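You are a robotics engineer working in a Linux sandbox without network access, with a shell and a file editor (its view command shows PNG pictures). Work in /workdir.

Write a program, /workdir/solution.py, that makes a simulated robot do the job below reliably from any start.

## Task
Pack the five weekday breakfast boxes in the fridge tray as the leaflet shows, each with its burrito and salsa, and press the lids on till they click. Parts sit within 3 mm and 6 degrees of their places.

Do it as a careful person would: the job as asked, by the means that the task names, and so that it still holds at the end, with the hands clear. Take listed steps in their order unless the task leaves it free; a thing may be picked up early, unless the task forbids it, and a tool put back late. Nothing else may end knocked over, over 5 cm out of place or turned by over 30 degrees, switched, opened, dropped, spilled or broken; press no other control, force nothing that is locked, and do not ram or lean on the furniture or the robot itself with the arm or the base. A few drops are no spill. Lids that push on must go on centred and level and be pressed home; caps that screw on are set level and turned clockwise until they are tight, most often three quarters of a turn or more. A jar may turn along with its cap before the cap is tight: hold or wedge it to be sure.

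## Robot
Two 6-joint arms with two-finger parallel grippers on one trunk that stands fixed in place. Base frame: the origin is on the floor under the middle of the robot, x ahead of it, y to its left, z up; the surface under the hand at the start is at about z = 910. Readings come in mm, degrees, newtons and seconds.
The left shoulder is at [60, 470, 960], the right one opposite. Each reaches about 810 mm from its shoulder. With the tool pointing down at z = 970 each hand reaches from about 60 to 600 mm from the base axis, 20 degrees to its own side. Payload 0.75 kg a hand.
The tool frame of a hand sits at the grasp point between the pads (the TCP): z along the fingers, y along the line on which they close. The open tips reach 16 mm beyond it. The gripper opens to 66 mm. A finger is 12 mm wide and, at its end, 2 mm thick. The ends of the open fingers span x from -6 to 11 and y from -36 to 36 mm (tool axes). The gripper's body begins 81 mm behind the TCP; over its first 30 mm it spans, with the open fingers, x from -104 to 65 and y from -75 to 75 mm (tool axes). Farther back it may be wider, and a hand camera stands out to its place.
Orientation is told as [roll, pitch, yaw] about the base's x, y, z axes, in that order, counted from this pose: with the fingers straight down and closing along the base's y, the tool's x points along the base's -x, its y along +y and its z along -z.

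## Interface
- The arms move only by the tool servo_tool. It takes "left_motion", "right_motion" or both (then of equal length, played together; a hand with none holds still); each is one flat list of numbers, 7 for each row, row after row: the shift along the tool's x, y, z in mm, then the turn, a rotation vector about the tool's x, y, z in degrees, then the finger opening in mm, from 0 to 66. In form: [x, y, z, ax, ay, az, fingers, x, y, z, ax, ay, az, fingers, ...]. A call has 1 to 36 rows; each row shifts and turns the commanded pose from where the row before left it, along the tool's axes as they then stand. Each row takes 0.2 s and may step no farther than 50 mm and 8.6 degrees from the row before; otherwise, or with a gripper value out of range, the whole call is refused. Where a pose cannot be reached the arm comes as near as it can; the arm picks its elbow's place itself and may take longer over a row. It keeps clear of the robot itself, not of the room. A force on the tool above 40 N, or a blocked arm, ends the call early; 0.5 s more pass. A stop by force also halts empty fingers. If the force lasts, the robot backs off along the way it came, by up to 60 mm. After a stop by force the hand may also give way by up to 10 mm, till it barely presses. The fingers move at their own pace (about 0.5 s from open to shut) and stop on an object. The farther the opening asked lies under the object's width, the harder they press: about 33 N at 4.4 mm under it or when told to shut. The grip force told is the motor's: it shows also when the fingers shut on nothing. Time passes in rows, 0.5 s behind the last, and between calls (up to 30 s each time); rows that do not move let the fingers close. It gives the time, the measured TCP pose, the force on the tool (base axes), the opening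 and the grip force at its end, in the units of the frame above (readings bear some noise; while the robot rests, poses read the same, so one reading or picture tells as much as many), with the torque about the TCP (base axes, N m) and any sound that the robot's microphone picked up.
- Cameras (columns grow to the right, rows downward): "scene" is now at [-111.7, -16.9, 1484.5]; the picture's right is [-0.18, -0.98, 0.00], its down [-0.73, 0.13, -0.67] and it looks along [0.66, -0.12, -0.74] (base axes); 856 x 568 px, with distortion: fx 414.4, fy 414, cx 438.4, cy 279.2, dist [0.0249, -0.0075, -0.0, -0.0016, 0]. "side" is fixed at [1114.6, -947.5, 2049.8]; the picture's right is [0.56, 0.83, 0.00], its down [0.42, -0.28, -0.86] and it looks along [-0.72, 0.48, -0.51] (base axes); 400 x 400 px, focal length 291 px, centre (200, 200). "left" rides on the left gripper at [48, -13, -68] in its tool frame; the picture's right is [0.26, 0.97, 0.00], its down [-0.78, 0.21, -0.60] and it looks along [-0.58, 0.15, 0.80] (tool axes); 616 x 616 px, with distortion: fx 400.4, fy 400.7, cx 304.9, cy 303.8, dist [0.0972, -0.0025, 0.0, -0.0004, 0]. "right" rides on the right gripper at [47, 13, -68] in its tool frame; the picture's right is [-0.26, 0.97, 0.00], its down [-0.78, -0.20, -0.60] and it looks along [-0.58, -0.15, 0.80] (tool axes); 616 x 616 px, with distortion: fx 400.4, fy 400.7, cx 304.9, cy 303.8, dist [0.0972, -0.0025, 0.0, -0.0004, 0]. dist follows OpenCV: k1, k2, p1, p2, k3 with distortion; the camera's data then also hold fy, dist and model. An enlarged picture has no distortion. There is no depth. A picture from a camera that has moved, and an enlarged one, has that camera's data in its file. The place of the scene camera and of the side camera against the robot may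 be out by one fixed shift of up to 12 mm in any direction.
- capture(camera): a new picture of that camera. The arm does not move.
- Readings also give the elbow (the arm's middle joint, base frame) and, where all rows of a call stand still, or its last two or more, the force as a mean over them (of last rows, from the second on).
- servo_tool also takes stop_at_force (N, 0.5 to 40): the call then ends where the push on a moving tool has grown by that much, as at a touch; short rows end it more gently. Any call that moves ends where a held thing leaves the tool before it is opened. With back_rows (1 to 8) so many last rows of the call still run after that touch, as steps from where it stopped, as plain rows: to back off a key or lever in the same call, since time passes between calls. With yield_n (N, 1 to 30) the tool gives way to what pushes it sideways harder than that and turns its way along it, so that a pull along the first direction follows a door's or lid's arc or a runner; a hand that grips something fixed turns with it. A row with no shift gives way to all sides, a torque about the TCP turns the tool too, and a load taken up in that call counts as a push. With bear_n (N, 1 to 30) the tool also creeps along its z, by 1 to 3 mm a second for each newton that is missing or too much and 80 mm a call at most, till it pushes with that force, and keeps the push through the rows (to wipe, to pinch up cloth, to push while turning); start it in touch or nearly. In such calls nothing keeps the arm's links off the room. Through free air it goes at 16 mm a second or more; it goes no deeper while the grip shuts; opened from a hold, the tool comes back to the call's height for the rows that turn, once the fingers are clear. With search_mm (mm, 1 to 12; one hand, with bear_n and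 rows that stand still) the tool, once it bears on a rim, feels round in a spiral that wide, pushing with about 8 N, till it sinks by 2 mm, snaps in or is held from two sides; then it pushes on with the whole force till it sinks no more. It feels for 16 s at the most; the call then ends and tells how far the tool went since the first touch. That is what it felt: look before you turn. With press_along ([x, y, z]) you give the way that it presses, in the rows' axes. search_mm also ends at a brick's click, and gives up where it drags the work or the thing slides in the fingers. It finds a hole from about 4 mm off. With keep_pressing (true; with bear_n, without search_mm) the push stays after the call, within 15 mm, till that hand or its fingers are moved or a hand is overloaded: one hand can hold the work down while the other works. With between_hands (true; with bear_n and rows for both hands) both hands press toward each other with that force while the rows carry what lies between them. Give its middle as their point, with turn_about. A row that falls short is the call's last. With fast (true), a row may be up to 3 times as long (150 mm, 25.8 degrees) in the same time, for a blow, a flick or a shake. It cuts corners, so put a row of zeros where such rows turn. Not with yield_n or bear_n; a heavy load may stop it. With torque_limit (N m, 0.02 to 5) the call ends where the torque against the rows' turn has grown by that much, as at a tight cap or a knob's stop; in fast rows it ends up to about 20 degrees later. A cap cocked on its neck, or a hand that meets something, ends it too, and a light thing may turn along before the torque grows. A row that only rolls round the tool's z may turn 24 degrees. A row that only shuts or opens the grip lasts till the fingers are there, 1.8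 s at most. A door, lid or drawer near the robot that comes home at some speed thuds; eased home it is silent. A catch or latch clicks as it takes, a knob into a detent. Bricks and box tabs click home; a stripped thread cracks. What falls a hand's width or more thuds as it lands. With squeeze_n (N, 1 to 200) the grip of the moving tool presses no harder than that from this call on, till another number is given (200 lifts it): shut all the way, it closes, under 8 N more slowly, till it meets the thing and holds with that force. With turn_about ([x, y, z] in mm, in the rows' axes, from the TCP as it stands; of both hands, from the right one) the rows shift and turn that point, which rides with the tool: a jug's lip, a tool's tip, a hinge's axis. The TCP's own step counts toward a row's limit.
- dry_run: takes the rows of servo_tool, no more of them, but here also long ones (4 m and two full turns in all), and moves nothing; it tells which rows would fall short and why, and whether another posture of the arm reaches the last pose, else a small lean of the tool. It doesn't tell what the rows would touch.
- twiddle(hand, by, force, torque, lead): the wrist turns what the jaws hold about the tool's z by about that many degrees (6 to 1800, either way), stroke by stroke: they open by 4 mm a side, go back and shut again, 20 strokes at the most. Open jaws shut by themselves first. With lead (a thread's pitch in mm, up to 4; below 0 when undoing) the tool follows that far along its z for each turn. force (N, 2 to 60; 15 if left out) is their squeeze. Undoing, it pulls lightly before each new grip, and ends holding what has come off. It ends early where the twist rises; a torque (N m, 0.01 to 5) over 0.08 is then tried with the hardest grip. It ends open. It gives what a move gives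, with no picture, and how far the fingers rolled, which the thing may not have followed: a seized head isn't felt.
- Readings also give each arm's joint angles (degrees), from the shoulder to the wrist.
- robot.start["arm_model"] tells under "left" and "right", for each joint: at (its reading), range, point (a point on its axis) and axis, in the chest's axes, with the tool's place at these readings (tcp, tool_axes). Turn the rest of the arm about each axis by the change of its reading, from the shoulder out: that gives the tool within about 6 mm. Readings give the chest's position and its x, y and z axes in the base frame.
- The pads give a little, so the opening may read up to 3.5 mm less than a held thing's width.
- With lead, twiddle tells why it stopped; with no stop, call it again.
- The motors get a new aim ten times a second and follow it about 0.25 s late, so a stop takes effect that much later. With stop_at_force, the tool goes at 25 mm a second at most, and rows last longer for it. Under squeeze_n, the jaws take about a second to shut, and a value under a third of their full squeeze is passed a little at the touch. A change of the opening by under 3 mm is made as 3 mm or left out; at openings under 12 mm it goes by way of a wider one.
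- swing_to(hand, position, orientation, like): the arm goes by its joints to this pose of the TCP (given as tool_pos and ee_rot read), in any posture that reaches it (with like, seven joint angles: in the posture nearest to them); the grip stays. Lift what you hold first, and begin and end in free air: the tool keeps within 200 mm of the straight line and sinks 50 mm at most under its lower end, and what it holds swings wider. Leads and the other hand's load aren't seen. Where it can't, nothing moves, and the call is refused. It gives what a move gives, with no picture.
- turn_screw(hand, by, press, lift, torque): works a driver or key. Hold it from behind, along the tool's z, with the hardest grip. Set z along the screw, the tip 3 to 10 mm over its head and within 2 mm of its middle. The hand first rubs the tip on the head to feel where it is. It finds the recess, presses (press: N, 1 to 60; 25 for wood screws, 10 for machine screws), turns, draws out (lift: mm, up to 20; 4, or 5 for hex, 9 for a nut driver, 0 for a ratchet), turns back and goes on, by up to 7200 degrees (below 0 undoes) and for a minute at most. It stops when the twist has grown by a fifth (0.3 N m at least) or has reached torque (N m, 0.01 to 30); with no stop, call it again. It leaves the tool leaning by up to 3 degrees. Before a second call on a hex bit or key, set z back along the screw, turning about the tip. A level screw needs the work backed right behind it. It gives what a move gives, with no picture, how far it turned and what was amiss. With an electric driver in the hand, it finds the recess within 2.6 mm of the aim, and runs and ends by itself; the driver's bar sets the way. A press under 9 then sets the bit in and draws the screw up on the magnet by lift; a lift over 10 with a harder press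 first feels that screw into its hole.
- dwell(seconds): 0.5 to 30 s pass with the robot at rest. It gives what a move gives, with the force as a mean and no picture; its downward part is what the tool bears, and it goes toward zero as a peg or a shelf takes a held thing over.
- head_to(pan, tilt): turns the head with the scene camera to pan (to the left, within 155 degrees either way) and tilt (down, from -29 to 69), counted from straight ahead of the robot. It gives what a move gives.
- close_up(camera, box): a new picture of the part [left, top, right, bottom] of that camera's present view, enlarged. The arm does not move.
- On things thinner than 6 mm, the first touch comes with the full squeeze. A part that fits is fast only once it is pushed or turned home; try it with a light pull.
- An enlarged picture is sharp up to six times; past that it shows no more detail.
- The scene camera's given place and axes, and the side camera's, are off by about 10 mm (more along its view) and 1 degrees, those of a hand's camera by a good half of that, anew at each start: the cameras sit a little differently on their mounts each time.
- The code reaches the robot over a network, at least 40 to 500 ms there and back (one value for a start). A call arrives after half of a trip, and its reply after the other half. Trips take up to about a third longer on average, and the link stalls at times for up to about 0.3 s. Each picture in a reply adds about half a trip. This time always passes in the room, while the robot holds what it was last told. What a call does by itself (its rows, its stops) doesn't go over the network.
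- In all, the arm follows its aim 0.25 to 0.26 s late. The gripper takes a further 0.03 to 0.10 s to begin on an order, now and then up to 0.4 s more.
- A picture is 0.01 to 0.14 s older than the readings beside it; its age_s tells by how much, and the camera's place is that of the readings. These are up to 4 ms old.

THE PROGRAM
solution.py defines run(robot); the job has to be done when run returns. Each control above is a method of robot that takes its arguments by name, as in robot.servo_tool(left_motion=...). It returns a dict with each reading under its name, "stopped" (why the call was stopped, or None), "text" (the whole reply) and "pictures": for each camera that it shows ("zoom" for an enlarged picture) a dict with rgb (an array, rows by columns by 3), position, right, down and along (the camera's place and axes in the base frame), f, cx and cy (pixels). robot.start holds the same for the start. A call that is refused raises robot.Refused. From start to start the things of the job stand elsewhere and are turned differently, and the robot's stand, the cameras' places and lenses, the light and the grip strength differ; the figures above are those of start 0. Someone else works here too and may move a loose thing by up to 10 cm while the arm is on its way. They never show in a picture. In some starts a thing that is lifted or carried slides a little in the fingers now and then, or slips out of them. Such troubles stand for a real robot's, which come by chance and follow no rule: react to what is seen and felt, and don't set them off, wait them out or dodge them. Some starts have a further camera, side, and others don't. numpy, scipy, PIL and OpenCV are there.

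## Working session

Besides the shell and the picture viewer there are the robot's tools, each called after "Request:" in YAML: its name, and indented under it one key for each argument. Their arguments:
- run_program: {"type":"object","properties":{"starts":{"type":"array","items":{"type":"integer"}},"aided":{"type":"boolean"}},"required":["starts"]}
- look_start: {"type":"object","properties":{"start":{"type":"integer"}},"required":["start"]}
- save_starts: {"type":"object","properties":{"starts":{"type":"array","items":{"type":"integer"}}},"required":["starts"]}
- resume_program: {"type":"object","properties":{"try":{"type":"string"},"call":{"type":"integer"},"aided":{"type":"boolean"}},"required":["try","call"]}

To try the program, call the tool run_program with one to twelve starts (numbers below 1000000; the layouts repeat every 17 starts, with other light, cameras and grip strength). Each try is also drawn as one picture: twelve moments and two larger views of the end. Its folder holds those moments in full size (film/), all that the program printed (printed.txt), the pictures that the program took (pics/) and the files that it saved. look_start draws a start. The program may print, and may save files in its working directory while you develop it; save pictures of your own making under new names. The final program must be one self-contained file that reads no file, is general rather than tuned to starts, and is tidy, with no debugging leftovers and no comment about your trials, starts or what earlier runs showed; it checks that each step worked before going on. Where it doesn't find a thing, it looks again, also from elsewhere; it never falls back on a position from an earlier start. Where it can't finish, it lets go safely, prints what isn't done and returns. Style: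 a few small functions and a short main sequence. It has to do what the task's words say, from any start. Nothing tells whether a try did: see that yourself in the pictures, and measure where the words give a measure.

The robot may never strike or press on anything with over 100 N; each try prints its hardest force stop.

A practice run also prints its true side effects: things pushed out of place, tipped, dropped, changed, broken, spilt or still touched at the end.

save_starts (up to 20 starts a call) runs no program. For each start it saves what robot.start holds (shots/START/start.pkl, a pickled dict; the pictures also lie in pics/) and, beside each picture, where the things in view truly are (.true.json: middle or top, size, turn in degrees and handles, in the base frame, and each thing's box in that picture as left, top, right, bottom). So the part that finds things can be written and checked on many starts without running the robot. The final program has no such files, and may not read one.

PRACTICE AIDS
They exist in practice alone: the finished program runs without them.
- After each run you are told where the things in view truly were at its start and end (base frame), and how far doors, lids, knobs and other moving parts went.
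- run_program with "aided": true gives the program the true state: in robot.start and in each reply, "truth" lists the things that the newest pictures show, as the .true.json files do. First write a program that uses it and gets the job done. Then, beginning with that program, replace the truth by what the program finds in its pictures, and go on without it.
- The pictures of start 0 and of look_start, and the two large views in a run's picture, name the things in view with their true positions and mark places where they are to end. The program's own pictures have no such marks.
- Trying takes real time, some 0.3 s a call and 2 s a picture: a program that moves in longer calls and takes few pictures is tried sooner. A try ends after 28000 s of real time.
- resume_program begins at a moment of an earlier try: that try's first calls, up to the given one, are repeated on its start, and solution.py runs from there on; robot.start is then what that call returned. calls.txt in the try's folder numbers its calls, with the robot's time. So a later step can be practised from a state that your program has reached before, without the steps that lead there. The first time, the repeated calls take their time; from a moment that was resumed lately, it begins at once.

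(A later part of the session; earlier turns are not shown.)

View /workdir/v/a.png

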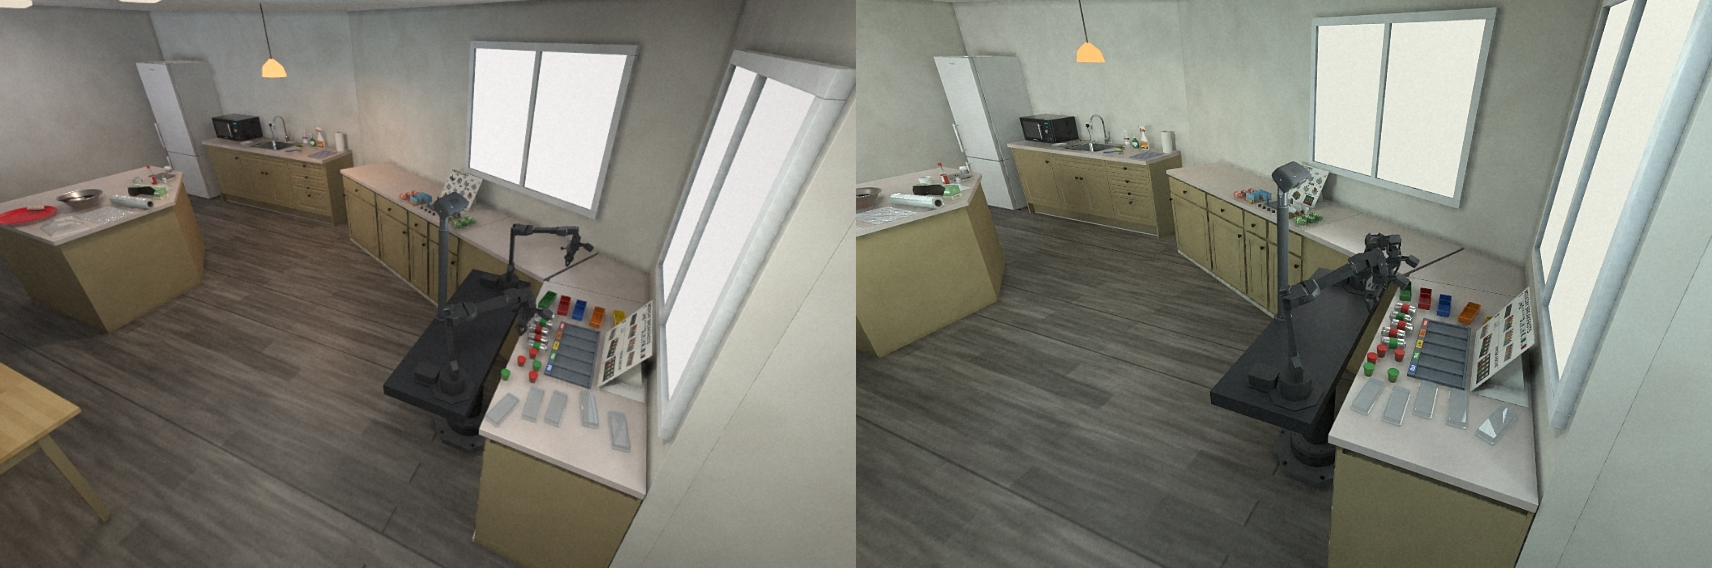

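Request:
look_start:
  start: 2

```text
t: 0.0
left_tool_pos: [396.9, 469.8, 1116.5]
left_ee_rot: [0.0, 0.7, 0.3]
left_ft_force: [0.4, 0.7, -0.8]
left_moment: [0.05, 0.0, -0.01]
left_opening: 65.9
left_grip_force: 0.1
left_joint angles: [0.0, -2.9, 0.0, 82.6, 0.0, 101.1, 0.3]
left_elbow: [103.9, 469.9, 1263.0]
right_tool_pos: [352.6, -302.9, 1122.2]
right_ee_rot: [-0.4, 0.7, 0.1]
right_ft_force: [0.5, -0.5, -0.4]
right_moment: [0.03, -0.02, -0.01]
right_opening: 65.9
right_grip_force: 0.0
right_joint angles: [29.7, -2.6, 0.0, 81.2, 0.1, 102.3, 29.6]
right_elbow: [99.8, -447.0, 1262.2]
chest position: [-0.0, -0.1, 959.9]
chest axes: [[1.0, -0.0002, 0.0], [0.0002, 1.0, 0.0], [0.0, 0.0, 1.0]]
head pan, tilt: [-3.3, 37.6]
pictures: runs/003_start2/pics/000_scene.png, runs/003_start2/pics/000_right.png, runs/003_start2/pics/000_left.png, runs/003_start2/pics/000_side.png
```

```bash
cd /workdir; cat > solution.py <<'EOF'
import numpy as np, time, pickle
def run(robot):
    s=robot.start
    print([m for m in dir(robot) if not m.startswith('_')])
    print(s.get('truth'))
    t=time.time()
    r=robot.servo_tool(right_motion=[0,-40,0,0,0,0,66]*6)
    print(time.time()-t, r['text'], list(r), list(r['pictures']))
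    r=robot.servo_tool(right_motion=[0,0,0,0,0,0,66]*2)
    print(r['text'])
    r=robot.servo_tool(right_motion=[0,0,0,0,0,0,66]*2)
    print(r['text'])
    for box in ([340,130,545,290],[460,215,545,285],[400,220,470,280],[395,140,535,215],[335,275,575,370],[600,310,770,410],[95,390,245,480],[500,340,660,430],[280,350,420,450]):
        t=time.time()
        r=robot.close_up(camera='scene',box=box)
        print(time.time()-t,r['text'],{k:{a:(b if a!='rgb' else b.shape) for a,b in p.items()} for k,p in r['pictures'].items()})
    r=robot.capture(camera='right')
    print(r['text'], r.get('truth'))
    r=robot.dry_run(right_motion=[-500,0,0,0,0,0,66])
    print(r['text'], list(r))
EOF
```

```text
(no output)
```

Request:
run_program:
  starts: [2]
  aided: true

```text
start 2: the program ran to its end; ended at 6 s after 14 calls; force stops 0; side effects: none; picture: runs/004_start2/film.png
truly, at the start (base frame, mm): fridge tray middle [548.0, -85.0, 918.0], turned -89.0 degrees; breakfast box middle [421.0, 309.0, 926.0], turned -174.0 degrees; red-taped burrito middle [354.0, 160.0, 931.0], turned -95.0 degrees; salsa cup middle [328.0, -209.0, 930.0], turned -80.0 degrees; breakfast box middle [632.0, 254.0, 926.0], turned 167.0 degrees; green-taped burrito middle [359.0, -137.0, 931.0], turned -79.0 degrees; salsa cup middle [399.0, -208.0, 930.0], turned -88.0 degrees; breakfast box middle [784.0, 241.0, 926.0], turned -58.0 degrees; red-taped burrito middle [367.0, 6.0, 931.0], turned -95.0 degrees; salsa cup middle [402.0, -342.0, 930.0], turned -81.0 degrees; breakfast box middle [317.0, 350.0, 926.0], turned -169.0 degrees; green-taped burrito middle [349.0, 74.0, 931.0], turned -97.0 degrees; salsa cup middle [310.0, -346.0, 930.0], turned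 -92.0 degrees; breakfast box middle [516.0, 279.0, 926.0], turned -177.0 degrees; red-taped burrito middle [346.0, -66.0, 931.0], turned -90.0 degrees; salsa cup middle [306.0, -277.0, 930.0], turned -168.0 degrees
truly, at the end (base frame, mm): fridge tray middle [548.0, -85.0, 918.0], turned -89.0 degrees; breakfast box middle [421.0, 309.0, 926.0], turned -174.0 degrees; red-taped burrito middle [354.0, 160.0, 931.0], turned -95.0 degrees; salsa cup middle [328.0, -209.0, 930.0], turned -80.0 degrees; breakfast box middle [632.0, 254.0, 926.0], turned 167.0 degrees; green-taped burrito middle [359.0, -137.0, 931.0], turned -79.0 degrees; salsa cup middle [399.0, -208.0, 930.0], turned -88.0 degrees; breakfast box middle [784.0, 241.0, 926.0], turned -58.0 degrees; red-taped burrito middle [367.0, 6.0, 931.0], turned -95.0 degrees; salsa cup middle [402.0, -342.0, 930.0], turned -81.0 degrees; breakfast box middle [317.0, 350.0, 926.0], turned -169.0 degrees; green-taped burrito middle [349.0, 74.0, 931.0], turned -97.0 degrees; salsa cup middle [310.0, -346.0, 930.0], turned -92.0 degrees; breakfast box middle [516.0, 279.0, 926.0], turned -177.0 degrees; red-taped burrito middle [346.0, -66.0, 931.0], turned -90.0 degrees; salsa cup middle [306.0, -277.0, 930.0], turned -168.0 degrees
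'size': [430.0, 207.0, 15.0], 'yaw': -89.0, 'tilt': 0, 'foot_top_z': [910.0, 925.0]}, {'name': 'breakfast box', 'centre': [421.0, 309.0, 926.0], 'size': [58.0, 166.0, 32.0], 'yaw': -174.0, 'tilt': 0, 'foot_top_z': [910.0, 942.0]}, {'name': 'red-taped burrito', 'centre': [354.0, 160.0, 931.0], 'size': [42.0, 42.0, 102.0], 'yaw': -95.0, 'tilt': 90, 'foot_top_z': [910.0, 952.0]}, {'name': 'salsa cup', 'centre': [328.0, -209.0, 930.0], 'size': [43.0, 43.0, 40.0], 'yaw': -80.0, 'tilt': 0, 'foot_top_z': [910.0, 950.0]}, {'name': 'breakfast box', 'centre': [632.0, 254.0, 926.0], 'size': [58.0, 166.0, 32.0], 'yaw': 167.0, 'tilt': 0, 'foot_top_z': [910.0, 942.0]}, {'name': 'green-taped burrito', 'centre': [359.0, -137.0, 931.0], 'size': [42.0, 42.0, 102.0], 'yaw': -79.0, 'tilt': 90, 'foot_top_z': [910.0, 952.0]}, {'name': 'salsa cup', 'centre': [399.0, -208.0, 930.0], 'size': [43.0, 43.0, 40.0], 'yaw': -88.0, 'tilt': 0, 'foot_top_z': [910.0, 950.0]}, {'name': 'breakfast box', 'centre': [784.0, 241.0, 926.0], 'size': [58.0, 166.0, 32.0], 'yaw': -58.0, 'tilt': 0, 'foot_top_z': [910.0, 942.0]}, {'name': 'red-taped burrito', 'centre': [367.0, 6.0, 931.0], 'size': [42.0, 42.0, 102.0], 'yaw': -95.0, 'tilt': 90, 'foot_top_z': [910.0, 952.0]}, {'name': 'salsa cup', 'centre': [402.0, -342.0, 930.0], 'size': [43.0, 43.0, 40.0], 'yaw': -81.0, 'tilt': 0, 'foot_top_z': [910.0, 950.0]}, {'name': 'breakfast box', 'centre': [317.0, 350.0, 926.0], 'size': [58.0, 166.0, 32.0], 'yaw': -169.0, 'tilt': 0, 'foot_top_z': [910.0, 942.0]}, {'name': 'green-taped burrito', 'centre': [349.0, 74.0, 931.0], 'size': [42.0, 42.0, 102.0], 'yaw': -97.0, 'tilt': 90, 'foot_top_z': [910.0, 952.0]}, {'name': 'salsa cup', 'centre': [310.0, -346.0, 930.0], 'size': [43.0, 43.0, 40.0], 'yaw': -92.0, 'tilt': 0, 'foot_top_z':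 [910.0, 950.0]}, {'name': 'breakfast box', 'centre': [516.0, 279.0, 926.0], 'size': [58.0, 166.0, 32.0], 'yaw': -177.0, 'tilt': 0, 'foot_top_z': [910.0, 942.0]}, {'name': 'red-taped burrito', 'centre': [346.0, -66.0, 931.0], 'size': [42.0, 42.0, 102.0], 'yaw': -90.0, 'tilt': 90, 'foot_top_z': [910.0, 952.0]}, {'name': 'salsa cup', 'centre': [306.0, -277.0, 930.0], 'size': [43.0, 43.0, 40.0], 'yaw': -168.0, 'tilt': 0, 'foot_top_z': [910.0, 950.0]}]
right hand would fall short: row 1 (row 1: joint 5 at its end (1 is at the shoulder); short by 315.0 mm and 0.0 degrees; no clear posture reaches the last pose from here) ['stopped', 'text', 'right hand would fall short', 'truth', 'pictures']
```

```bash
cd /workdir; ls runs/004_start2 runs/004_start2/pics; cat runs/004_start2/calls.txt; cut -c1-420 runs/004_start2/printed.txt | grep -v "^chest\|^head\|elbow" | head -70
```

```text
runs/004_start2:
calls.txt
film
film.png
pics
printed.txt
solution.py

runs/004_start2/pics:
000_left.json
000_left.png
000_right.json
000_right.png
000_scene.json
000_scene.png
000_side.json
000_side.png
004_zoom.json
004_zoom.png
005_zoom.json
005_zoom.png
006_zoom.json
006_zoom.png
007_zoom.json
007_zoom.png
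008_zoom.json
008_zoom.png
009_zoom.json
009_zoom.png
010_zoom.json
010_zoom.png
011_zoom.json
011_zoom.png
013_zoom.json
013_zoom.png
014_right.json
014_right.png
1 1.8 s servo_tool
2 2.8 s servo_tool
3 3.9 s servo_tool
4 4.0 s close_up
5 4.1 s close_up
6 4.3 s close_up
7 4.5 s close_up
8 4.7 s close_up
9 4.8 s close_up
10 5.0 s close_up
11 5.2 s close_up
12 5.4 s close_up
13 5.6 s capture
14 5.8 s dry_run
['Refused', 'start']
[{'name': 'fridge tray', 'centre': [548.0, -85.0, 918.0], 'size': [430.0, 207.0, 15.0], 'yaw': -89.0, 'tilt': 0, 'foot_top_z': [910.0, 925.0]}, {'name': 'breakfast box', 'centre': [421.0, 309.0, 926.0], 'size': [58.0, 166.0, 32.0], 'yaw': -174.0, 'tilt': 0, 'foot_top_z': [910.0, 942.0]}, {'name': 'red-taped burrito', 'centre': [354.0, 160.0, 931.0], 'size': [42.0, 42.0, 102.0], 'yaw': -95.0, 'tilt': 90, 'foot_top_z':
2.500075578689575 t: 1.8
left_tool_pos: [396.8, 469.9, 1116.5]
left_ee_rot: [0.0, 0.7, 0.3]
left_ft_force: [0.4, 0.9, 0.0]
left_moment: [0.03, 0.05, 0.0]
left_opening: 65.9
left_grip_force: 0.0
left_joint angles: [0.0, -2.9, 0.0, 82.6, 0.0, 101.1, 0.3]
right_tool_pos: [351.6, -541.5, 1120.2]
right_ee_rot: [0.5, 0.9, 0.0]
right_ft_force: [-4.0, 0.5, -3.3]
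right_moment: [0.09, 0.19, 0.02]
right_opening: 65.9
right_grip_force: 0.1
right_joint angles: [-14.0, -9.6, 0.0, 89.2, 0.2, 101.4, -13.9]
right joints allow a turn about the tool's z of: [190.0, -160.0]
t: 2.8
left_tool_pos: [396.8, 469.9, 1116.5]
left_ee_rot: [0.0, 0.7, 0.3]
left_ft_force: [0.6, 0.9, -0.5]
left_mean force: [-0.06, -0.2, 0.53]
left_moment: [0.07, 0.08, 0.0]
left_opening: 65.9
left_grip_force: 0.1
left_joint angles: [0.0, -2.9, 0.0, 82.6, 0.0, 101.1, 0.3]
right_tool_pos: [351.9, -541.6, 1120.4]
right_ee_rot: [0.5, 0.8, 0.0]
right_ft_force: [-4.6, 0.9, -2.8]
right_mean force: [-4.15, 1.1, -3.17]
right_moment: [0.05, 0.13, 0.0]
right_opening: 65.9
right_grip_force: 0.1
right_joint angles: [-14.0, -9.6, 0.0, 89.2, 0.2, 101.4, -14.0]
right joints allow a turn about the tool's z of: [190.0, -160.0]
t: 3.9
left_tool_pos: [396.8, 469.9, 1116.5]
left_ee_rot: [0.0, 0.7, 0.3]
left_ft_force: [0.1, 0.2, 0.6]
left_mean force: [0.19, 0.08, 0.31]
left_moment: [0.04, 0.02, 0.02]
left_opening: 65.9
left_grip_force: 0.0
left_joint angles: [0.0, -2.9, 0.0, 82.6, 0.0, 101.1, 0.3]
right_tool_pos: [352.1, -541.7, 1120.5]
right_ee_rot: [0.4, 0.8, 0.0]
right_ft_force: [-3.6, 0.7, -2.8]
right_mean force: [-3.74, 1.01, -2.72]
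right_moment: [0.07, 0.11, 0.01]
right_opening: 65.9
right_grip_force: 0.0
right_joint angles: [-14.0, -9.6, 0.0, 89.1, 0.2, 101.4, -14.0]
right joints allow a turn about the tool's z of: [190.0, -160.0]
1.7370834350585938 3.56 times; it has an f, cx and cy of its own {'zoom': {'position': array([ -99.1,   -6.3, 1503.3]), 'right': array([-0.0582, -0.9983,  0.    ]), 'down': array([-0.6095,  0.0355, -0.792 ]), 'along': array([ 0.7906, -0.0461, -0.6106]), 'f': 1497.7, 'cx': 413.0, 'cy': 529.9, 'age_s': 0.053, 'rgb': (569, 856, 3)}}
1.5521845817565918 8.12 times; it has an f, cx and cy of its own {'zoom': {'position': array([ -99.1,   -6.3, 1503.3]), 'right': array([-0.0582, -0.9983,  0.    ]), 'down': array([-0.6095,  0.0355, -0.792 ]), 'along': array([ 0.7906, -0.0461, -0.6106]), 'f': 3416.8, 'cx': -92.1, 'cy': 521.2, 'age_s': 0.033, 'rgb': (569, 856, 3)}}
1.4390442371368408 9.47 times; it has an f, cx and cy of its own {'zoom': {'position': array([ -99.1,   -6.3, 1503.3]), 'right': array([-0.0582, -0.9983,  0.    ]), 'down': array([-0.6095,  0.0355, -0.792 ]), 'along': array([ 0.7906, -0.0461, -0.6106]), 'f': 3987.0, 'cx': 460.0, 'cy': 560.8, 'age_s': 0.024, 'rgb': (569, 856, 3)}}
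1.4833149909973145 6.12 times; it has an f, cx and cy of its own {'zoom': {'position': array([ -99.1,   -6.3, 1503.3]), 'right': array([-0.0582, -0.9983,  0.    ]), 'down': array([-0.6095,  0.0355, -0.792 ]), 'along': array([ 0.7906, -0.0461, -0.6106]), 'f': 2576.6, 'cx': 264.9, 'cy': 906.3, 'age_s': 0.051, 'rgb': (569, 856, 3)}}
1.787715196609497 3.57 times; it has an f, cx and cy of its own {'zoom': {'position': array([ -99.1,   -6.3, 1503.3]), 'right': array([-0.0582, -0.9983,  0.    ]), 'down': array([-0.6095,  0.0355, -0.792 ]), 'along': array([ 0.7906, -0.0461, -0.6106]), 'f': 1503.3, 'cx': 368.3, 'cy': 129.5, 'age_s': 0.054, 'rgb': (569, 856, 3)}}
1.5628571510314941 5.11 times; it has an f, cx and cy of its own {'zoom': {'position': array([ -99.1,   -6.3, 1503.3]), 'right': array([-0.0582, -0.9983,  0.    ]), 'down': array([-0.6095,  0.0355, -0.792 ]), 'along': array([ 0.7906, -0.0461, -0.6106]), 'f': 2148.5, 'cx': -822.3, 'cy': -126.5, 'age_s': 0.025, 'rgb': (569, 856, 3)}}
1.4069340229034424 5.85 times; it has an f, cx and cy of its own {'zoom': {'position': array([ -99.1,   -6.3, 1503.3]), 'right': array([-0.0582, -0.9983,  0.    ]), 'down': array([-0.6095,  0.0355, -0.792 ]), 'along': array([ 0.7906, -0.0461, -0.6106]), 'f': 2461.5, 'cx': 1973.2, 'cy': -616.5, 'age_s': 0.052, 'rgb': (569, 856, 3)}}
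2.1507043838500977 5.38 times; it has an f, cx and cy of its own {'zoom': {'position': array([ -99.1,   -6.3, 1503.3]), 'right': array([-0.0582, -0.9983,  0.    ]), 'down': array([-0.6095,  0.0355, -0.792 ]), 'along': array([ 0.7906, -0.0461, -0.6106]), 'f': 2264.1, 'cx': -331.2, 'cy': -283.5, 'age_s': 0.046, 'rgb': (569, 856, 3)}}
3.207136631011963 5.70 times; it has an f, cx and cy of its own {'zoom': {'position': array([ -99.1,   -6.3, 1503.3]), 'right': array([-0.0582, -0.9983,  0.    ]), 'down': array([-0.6095,  0.0355, -0.792 ]), 'along': array([ 0.7906, -0.0461, -0.6106]), 'f': 2398.6, 'cx': 928.8, 'cy': -402.0, 'age_s': 0.036, 'rgb': (569, 856, 3)}}
taken [{'name': 'fridge tray', 'centre': [548.0, -85.0, 918.0], 'size': [430.0, 207.0, 15.0], 'yaw': -89.0, 'tilt': 0, 'foot_top_z': [910.0, 925.0]}, {'name': 'breakfast box', 'centre': [421.0, 309.0, 926.0], 'size': [58.0, 166.0, 32.0], 'yaw': -174.0, 'tilt': 0, 'foot_top_z': [910.0, 942.0]}, {'name': 'red-taped burrito', 'centre': [354.0, 160.0, 931.0], 'size': [42.0, 42.0, 102.0], 'yaw': -95.0, 'tilt': 90, 'foot_t
right hand would fall short: row 1 (row 1: joint 5 at its end (1 is at the shoulder); short by 315.0 mm and 0.0 degrees; no clear posture reaches the last pose from here) ['stopped', 'text', 'right hand would fall short', 'truth', 'pictures']
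```

```bash
cd /workdir; python3 -c "
import cv2, numpy as np
P='runs/004_start2/pics/'
ims=[cv2.imread(P+f'{i:03d}_zoom.png') for i in (4,5,6,7)]
cv2.imwrite('v/a.png',np.vstack([np.hstack(ims[:2]),np.hstack(ims[2:])]))
ims=[cv2.imread(P+f'{i:03d}_zoom.png') for i in (8,9,10,11)]
cv2.imwrite('v/b.png',np.vstack([np.hstack(ims[:2]),np.hstack(ims[2:])]))
"
```

```text
(no output)
```

View /workdir/v/a.png

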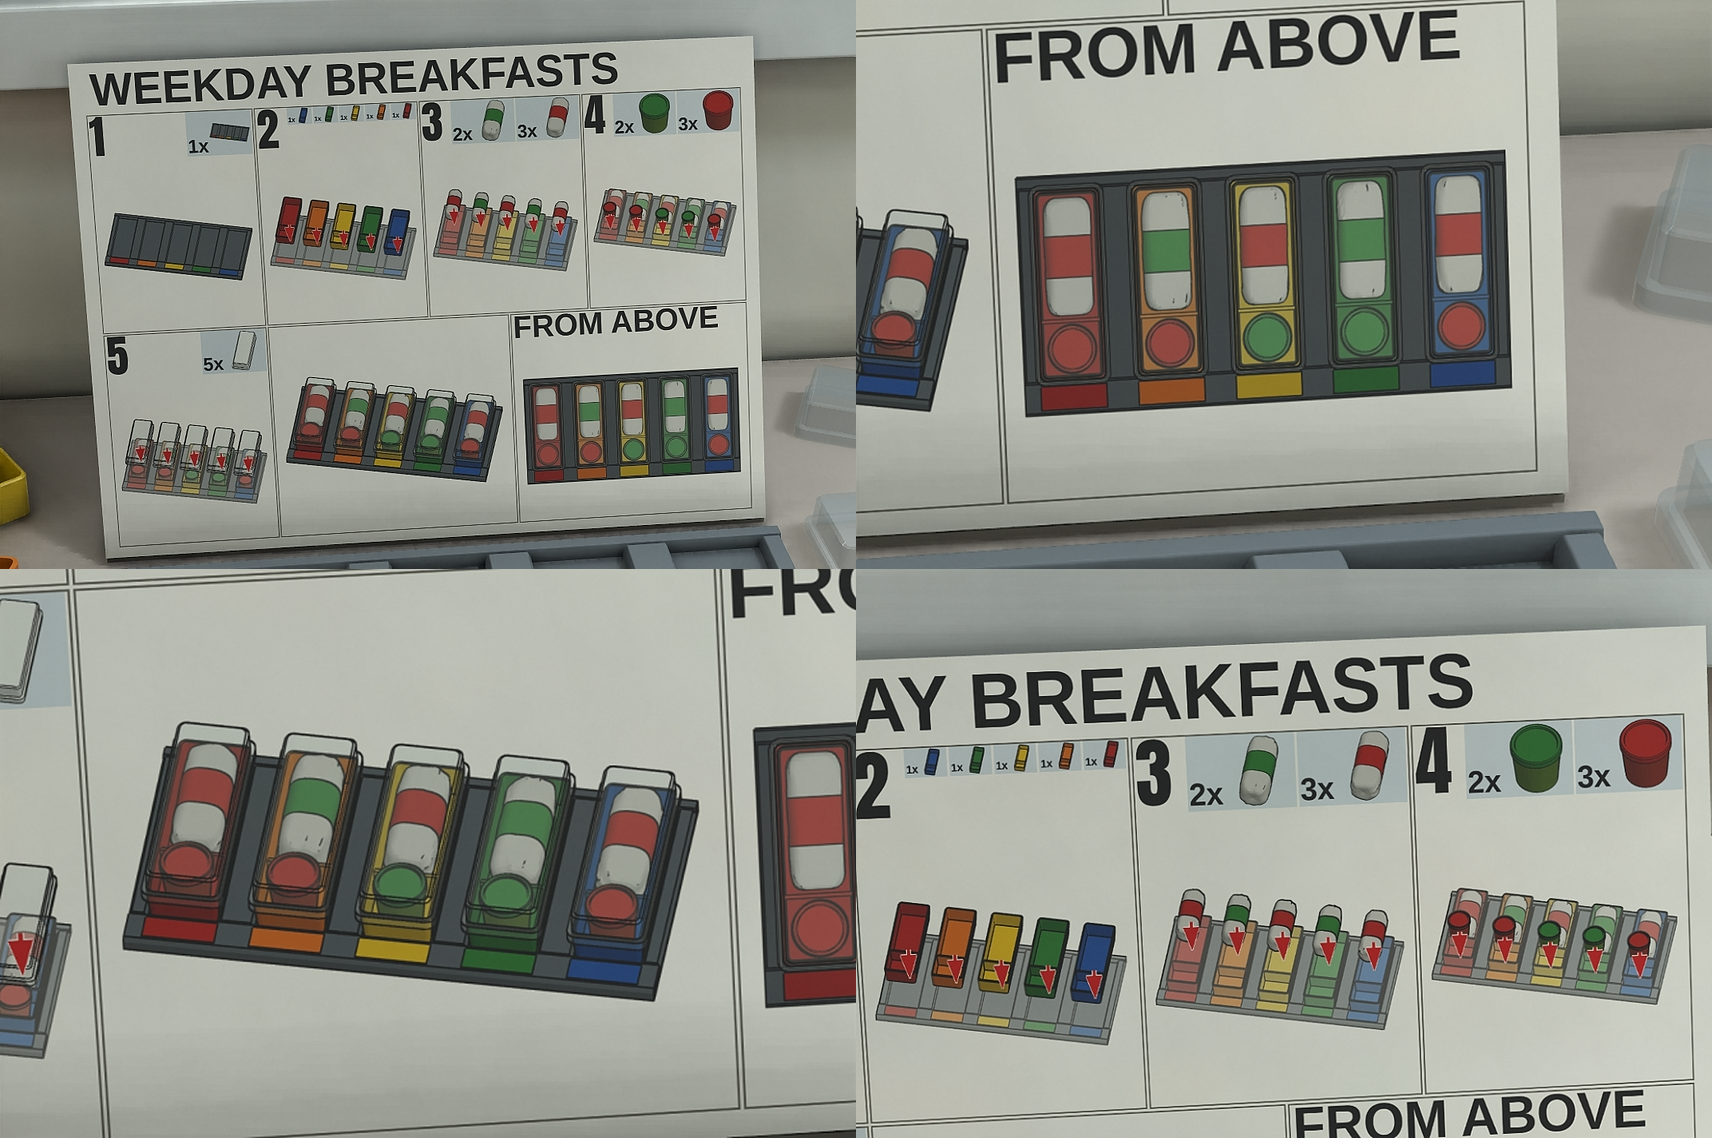

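View /workdir/v/b.png

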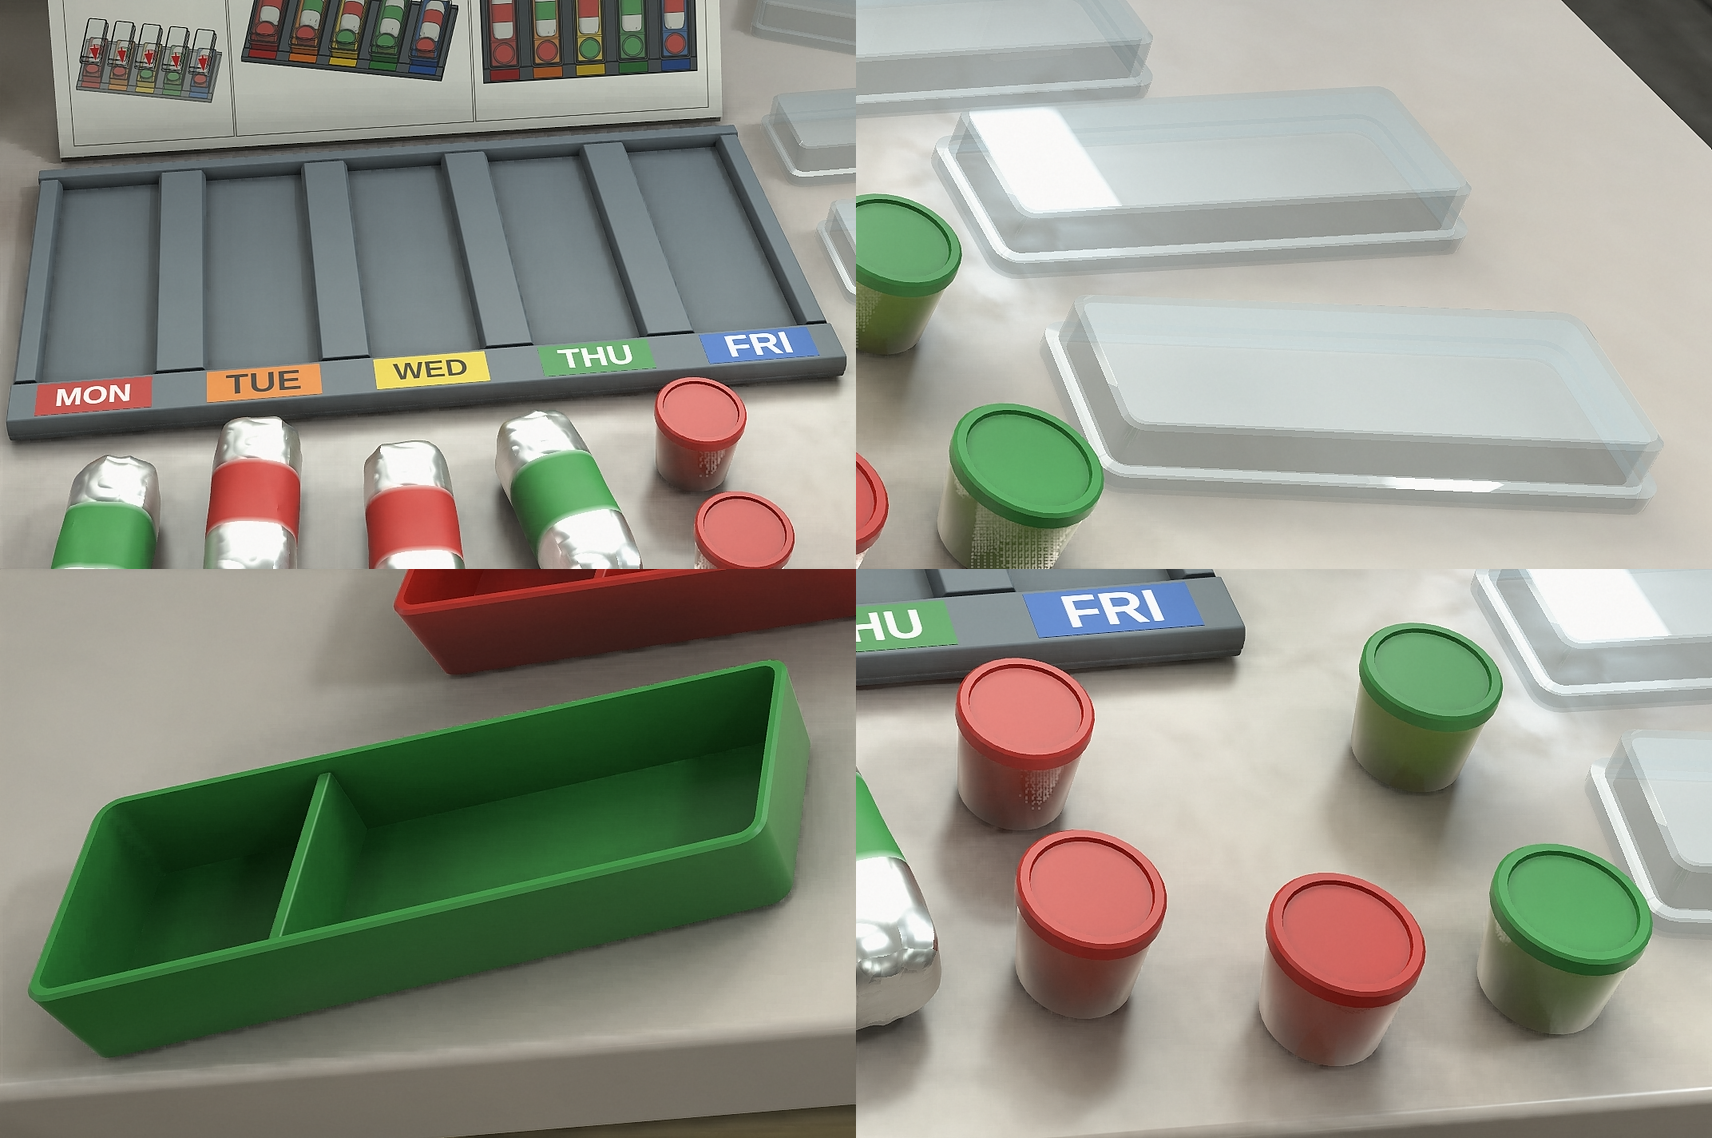

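```bash
mkdir -p /workdir/src /workdir/exp; cd /workdir
cat > src/kin0.py <<'EOF'
import numpy as np, time, pickle
from scipy.spatial.transform import Rotation as Rot
DOWN = np.diag([-1.0, 1.0, -1.0])
SIDE = {'left': 1, 'right': -1}
def rx(a): c,s=np.cos(a),np.sin(a); return np.array([[1,0,0],[0,c,-s],[0,s,c]])
def ry(a): c,s=np.cos(a),np.sin(a); return np.array([[c,0,s],[0,1,0],[-s,0,c]])
def rz(a): c,s=np.cos(a),np.sin(a); return np.array([[c,-s,0],[s,c,0],[0,0,1]])
def pose(R,p):
    T=np.eye(4); T[:3,:3]=R; T[:3,3]=p; return T
FL=ry(-np.pi/2)@DOWN
def fk(hand,q,full=False):
    s=SIDE[hand]; q=np.radians(q)
    R=rz(-s*q[0]); p=np.array([60.,470*s,960]); ax=[np.array([0,0,-s*1.])]; pts=[p]
    ax.append(R[:,1]); pts.append(p)
    R=R@ry(q[1]); p=p+R@[60,0,300]; ax.append(R[:,1]); pts.append(p)
    R=R@ry(q[2]-np.pi/2); p=p+R@[300,0,0]; ax.append(-s*R[:,0]); pts.append(p)
    R=R@rx(-s*q[3]); ax.append(R[:,1]); pts.append(p)
    R=R@ry(q[4]); ax.append(-s*R[:,0]); pts.append(p)
    R=R@rx(-s*q[5])
    T=pose(R@FL,p+R@[199.7,0,0])
    return (T,np.array(ax),np.array(pts)) if full else T
def ik(hand,T):
    s=SIDE[hand]; w=T[:3,3]-199.7*T[:3,2]-[60,470*s,960]
    az=np.arctan2(w[1],w[0]); r=np.hypot(w[0],w[1]); d=np.hypot(r,w[2]); L=np.hypot(60,300)
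    if d>L+300-1e-6: return None
    a=np.arccos((L*L+d*d-300**2)/(2*L*d)); b=np.arccos((300**2+d*d-L*L)/(2*300*d)); e=np.arctan2(w[2],r)
    q2=np.arctan2(300,60)-(e+a); fp=-(e-b); q3=fp+np.pi/2-q2
    M=(rz(az)@ry(fp)).T@T[:3,:3]@FL.T
    q5=np.arccos(np.clip(M[0,0],-1,1)); q4=np.arctan2(M[1,0],-M[2,0]); q6=np.arctan2(M[0,1],M[0,2])
    return np.degrees([-s*az,q2,q3,-s*q4,q5,-s*q6])
def joints(r,hand):
    q=r[hand+'_joint angles']; return np.array([q[0],q[1],q[3],q[4],q[5],q[6]],float)
def read_pose(r,hand):
    return pose(Rot.from_euler('xyz',r[hand+'_ee_rot'],degrees=True).as_matrix()@DOWN,r[hand+'_tool_pos'])
def rpy(T): return Rot.from_matrix(T[:3,:3]@DOWN).as_euler('xyz',degrees=True)
def tool(p,yaw=0,tilt=0,flip=False,roll=0):
    R=rz(np.radians(yaw))@rx(np.radians(roll))@ry(-np.radians(tilt))@DOWN
    return pose(R@rz(np.pi) if flip else R,p)
def rows_between(Ts,op):
    out=[]
    for A,B in zip(Ts[:-1],Ts[1:]):
        D=np.linalg.inv(A)@B
        out+=[*D[:3,3],*Rot.from_matrix(D[:3,:3]).as_rotvec(degrees=True),op]
    return [float(x) for x in out]
EOF
python3 -c "
exec(open('src/kin0.py').read())
np.set_printoptions(precision=2,suppress=True)
for i in (0,1,6,12):
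  s=pickle.load(open(f'shots/{i}/start.pkl','rb'))
  for h in SIDE:
    q=np.array(s['arm_model'][h]['at'])[[0,1,3,4,5,6]]
    T=fk(h,q); print(T[:3,3]-s[h+'_tool_pos'], rpy(T)-s[h+'_ee_rot'], ik(h,T)-q)
"
cat > exp/e1.py <<'EOF'
def run(robot):
    log=[]; t0=time.time()
    rng=np.random.default_rng(1)
    tr=[t for t in robot.start['truth'] if t['name']=='fridge tray']
    ty=tr[0]['centre'][1] if tr else -74
    pickle.dump(robot.start,open('start.pkl','wb'))
    def swing(h,T):
        q=ik(h,T)
        if q is None or np.abs(q[[3,5]]).max()>170 or q[4]>120: return None
        try:
            r=robot.swing_to(hand=h,position=[float(x) for x in T[:3,3]],orientation=[float(x) for x in rpy(T)],like=[float(x) for x in [q[0],q[1],0,*q[2:]]])
        except robot.Refused as e:
            print('refused',e); return None
        return r
    for h in SIDE: swing(h,tool([350,470*SIDE[h],1150]))
    for h,s in SIDE.items():
        for flip in (False,True):
            n=0
            while n<12:
                yaw=-s*rng.uniform(0,50); tilt=rng.uniform(0,25) if not flip else rng.uniform(10,55); roll=rng.uniform(-10,10)
                R=tool([0,0,0],yaw,tilt,flip,roll)[:3,:3]
                look=R@np.array([-0.58,0.15*s,0.8])
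                aim=np.array([rng.uniform(440,520),ty+s*rng.uniform(0,150),920])
                p=aim-look*rng.uniform(150,300)
                T=pose(R,p); q=ik(h,T)
                if p[2]<1030 or q is None or q[2]<25 or np.abs(q[[3,5]]).max()>170 or (flip and q[5]>0) or p[0]>520: continue
                t=time.time(); r=swing(h,T)
                if r is None: continue
                t1=time.time()
                c=robot.capture(camera=h); n+=1
                log.append(dict(hand=h,cmd=T,r=r,pic=c['pictures'][h],truth=c.get('truth')))
                print(h,flip,np.round(joints(r,h)-q,2),np.round(read_pose(r,h)[:3,3]-p,1),r['t'],round(t1-t,1),round(time.time()-t1,1))
        swing(h,tool([350,470*s,1150]))
    pickle.dump(log,open('log.pkl','wb'))
    print('total',time.time()-t0)
EOF
cat src/kin0.py exp/e1.py > solution.py
```

```text
[ 0.44 -0.14  0.05] [-0.02  0.05 -0.05] [-0.  0. -0. -0.  0. -0.]
[0.6  0.35 0.21] [-0.04  0.01  0.05] [-0.  0. -0. -0.  0.  0.]
[ 0.16 -0.35 -0.13] [ 0.03  0.06 -0.06] [-0.  0. -0.  0. -0. -0.]
[0.27 0.35 0.14] [0.05 0.   0.08] [-0.  0. -0.  0.  0. -0.]
[0.31 0.03 0.33] [-0.02  0.09 -0.08] [-0. -0.  0. -0. -0. -0.]
[0.38 0.16 0.02] [0.02 0.08 0.07] [-0. -0.  0.  0. -0.  0.]
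[ 0.16 -0.24 -0.04] [-0.02  0.   -0.05] [ 0. -0.  0. -0.  0.  0.]
[ 0.19  0.55 -0.15] [0.01 0.08 0.11] [ 0. -0.  0. -0. -0. -0.]
```

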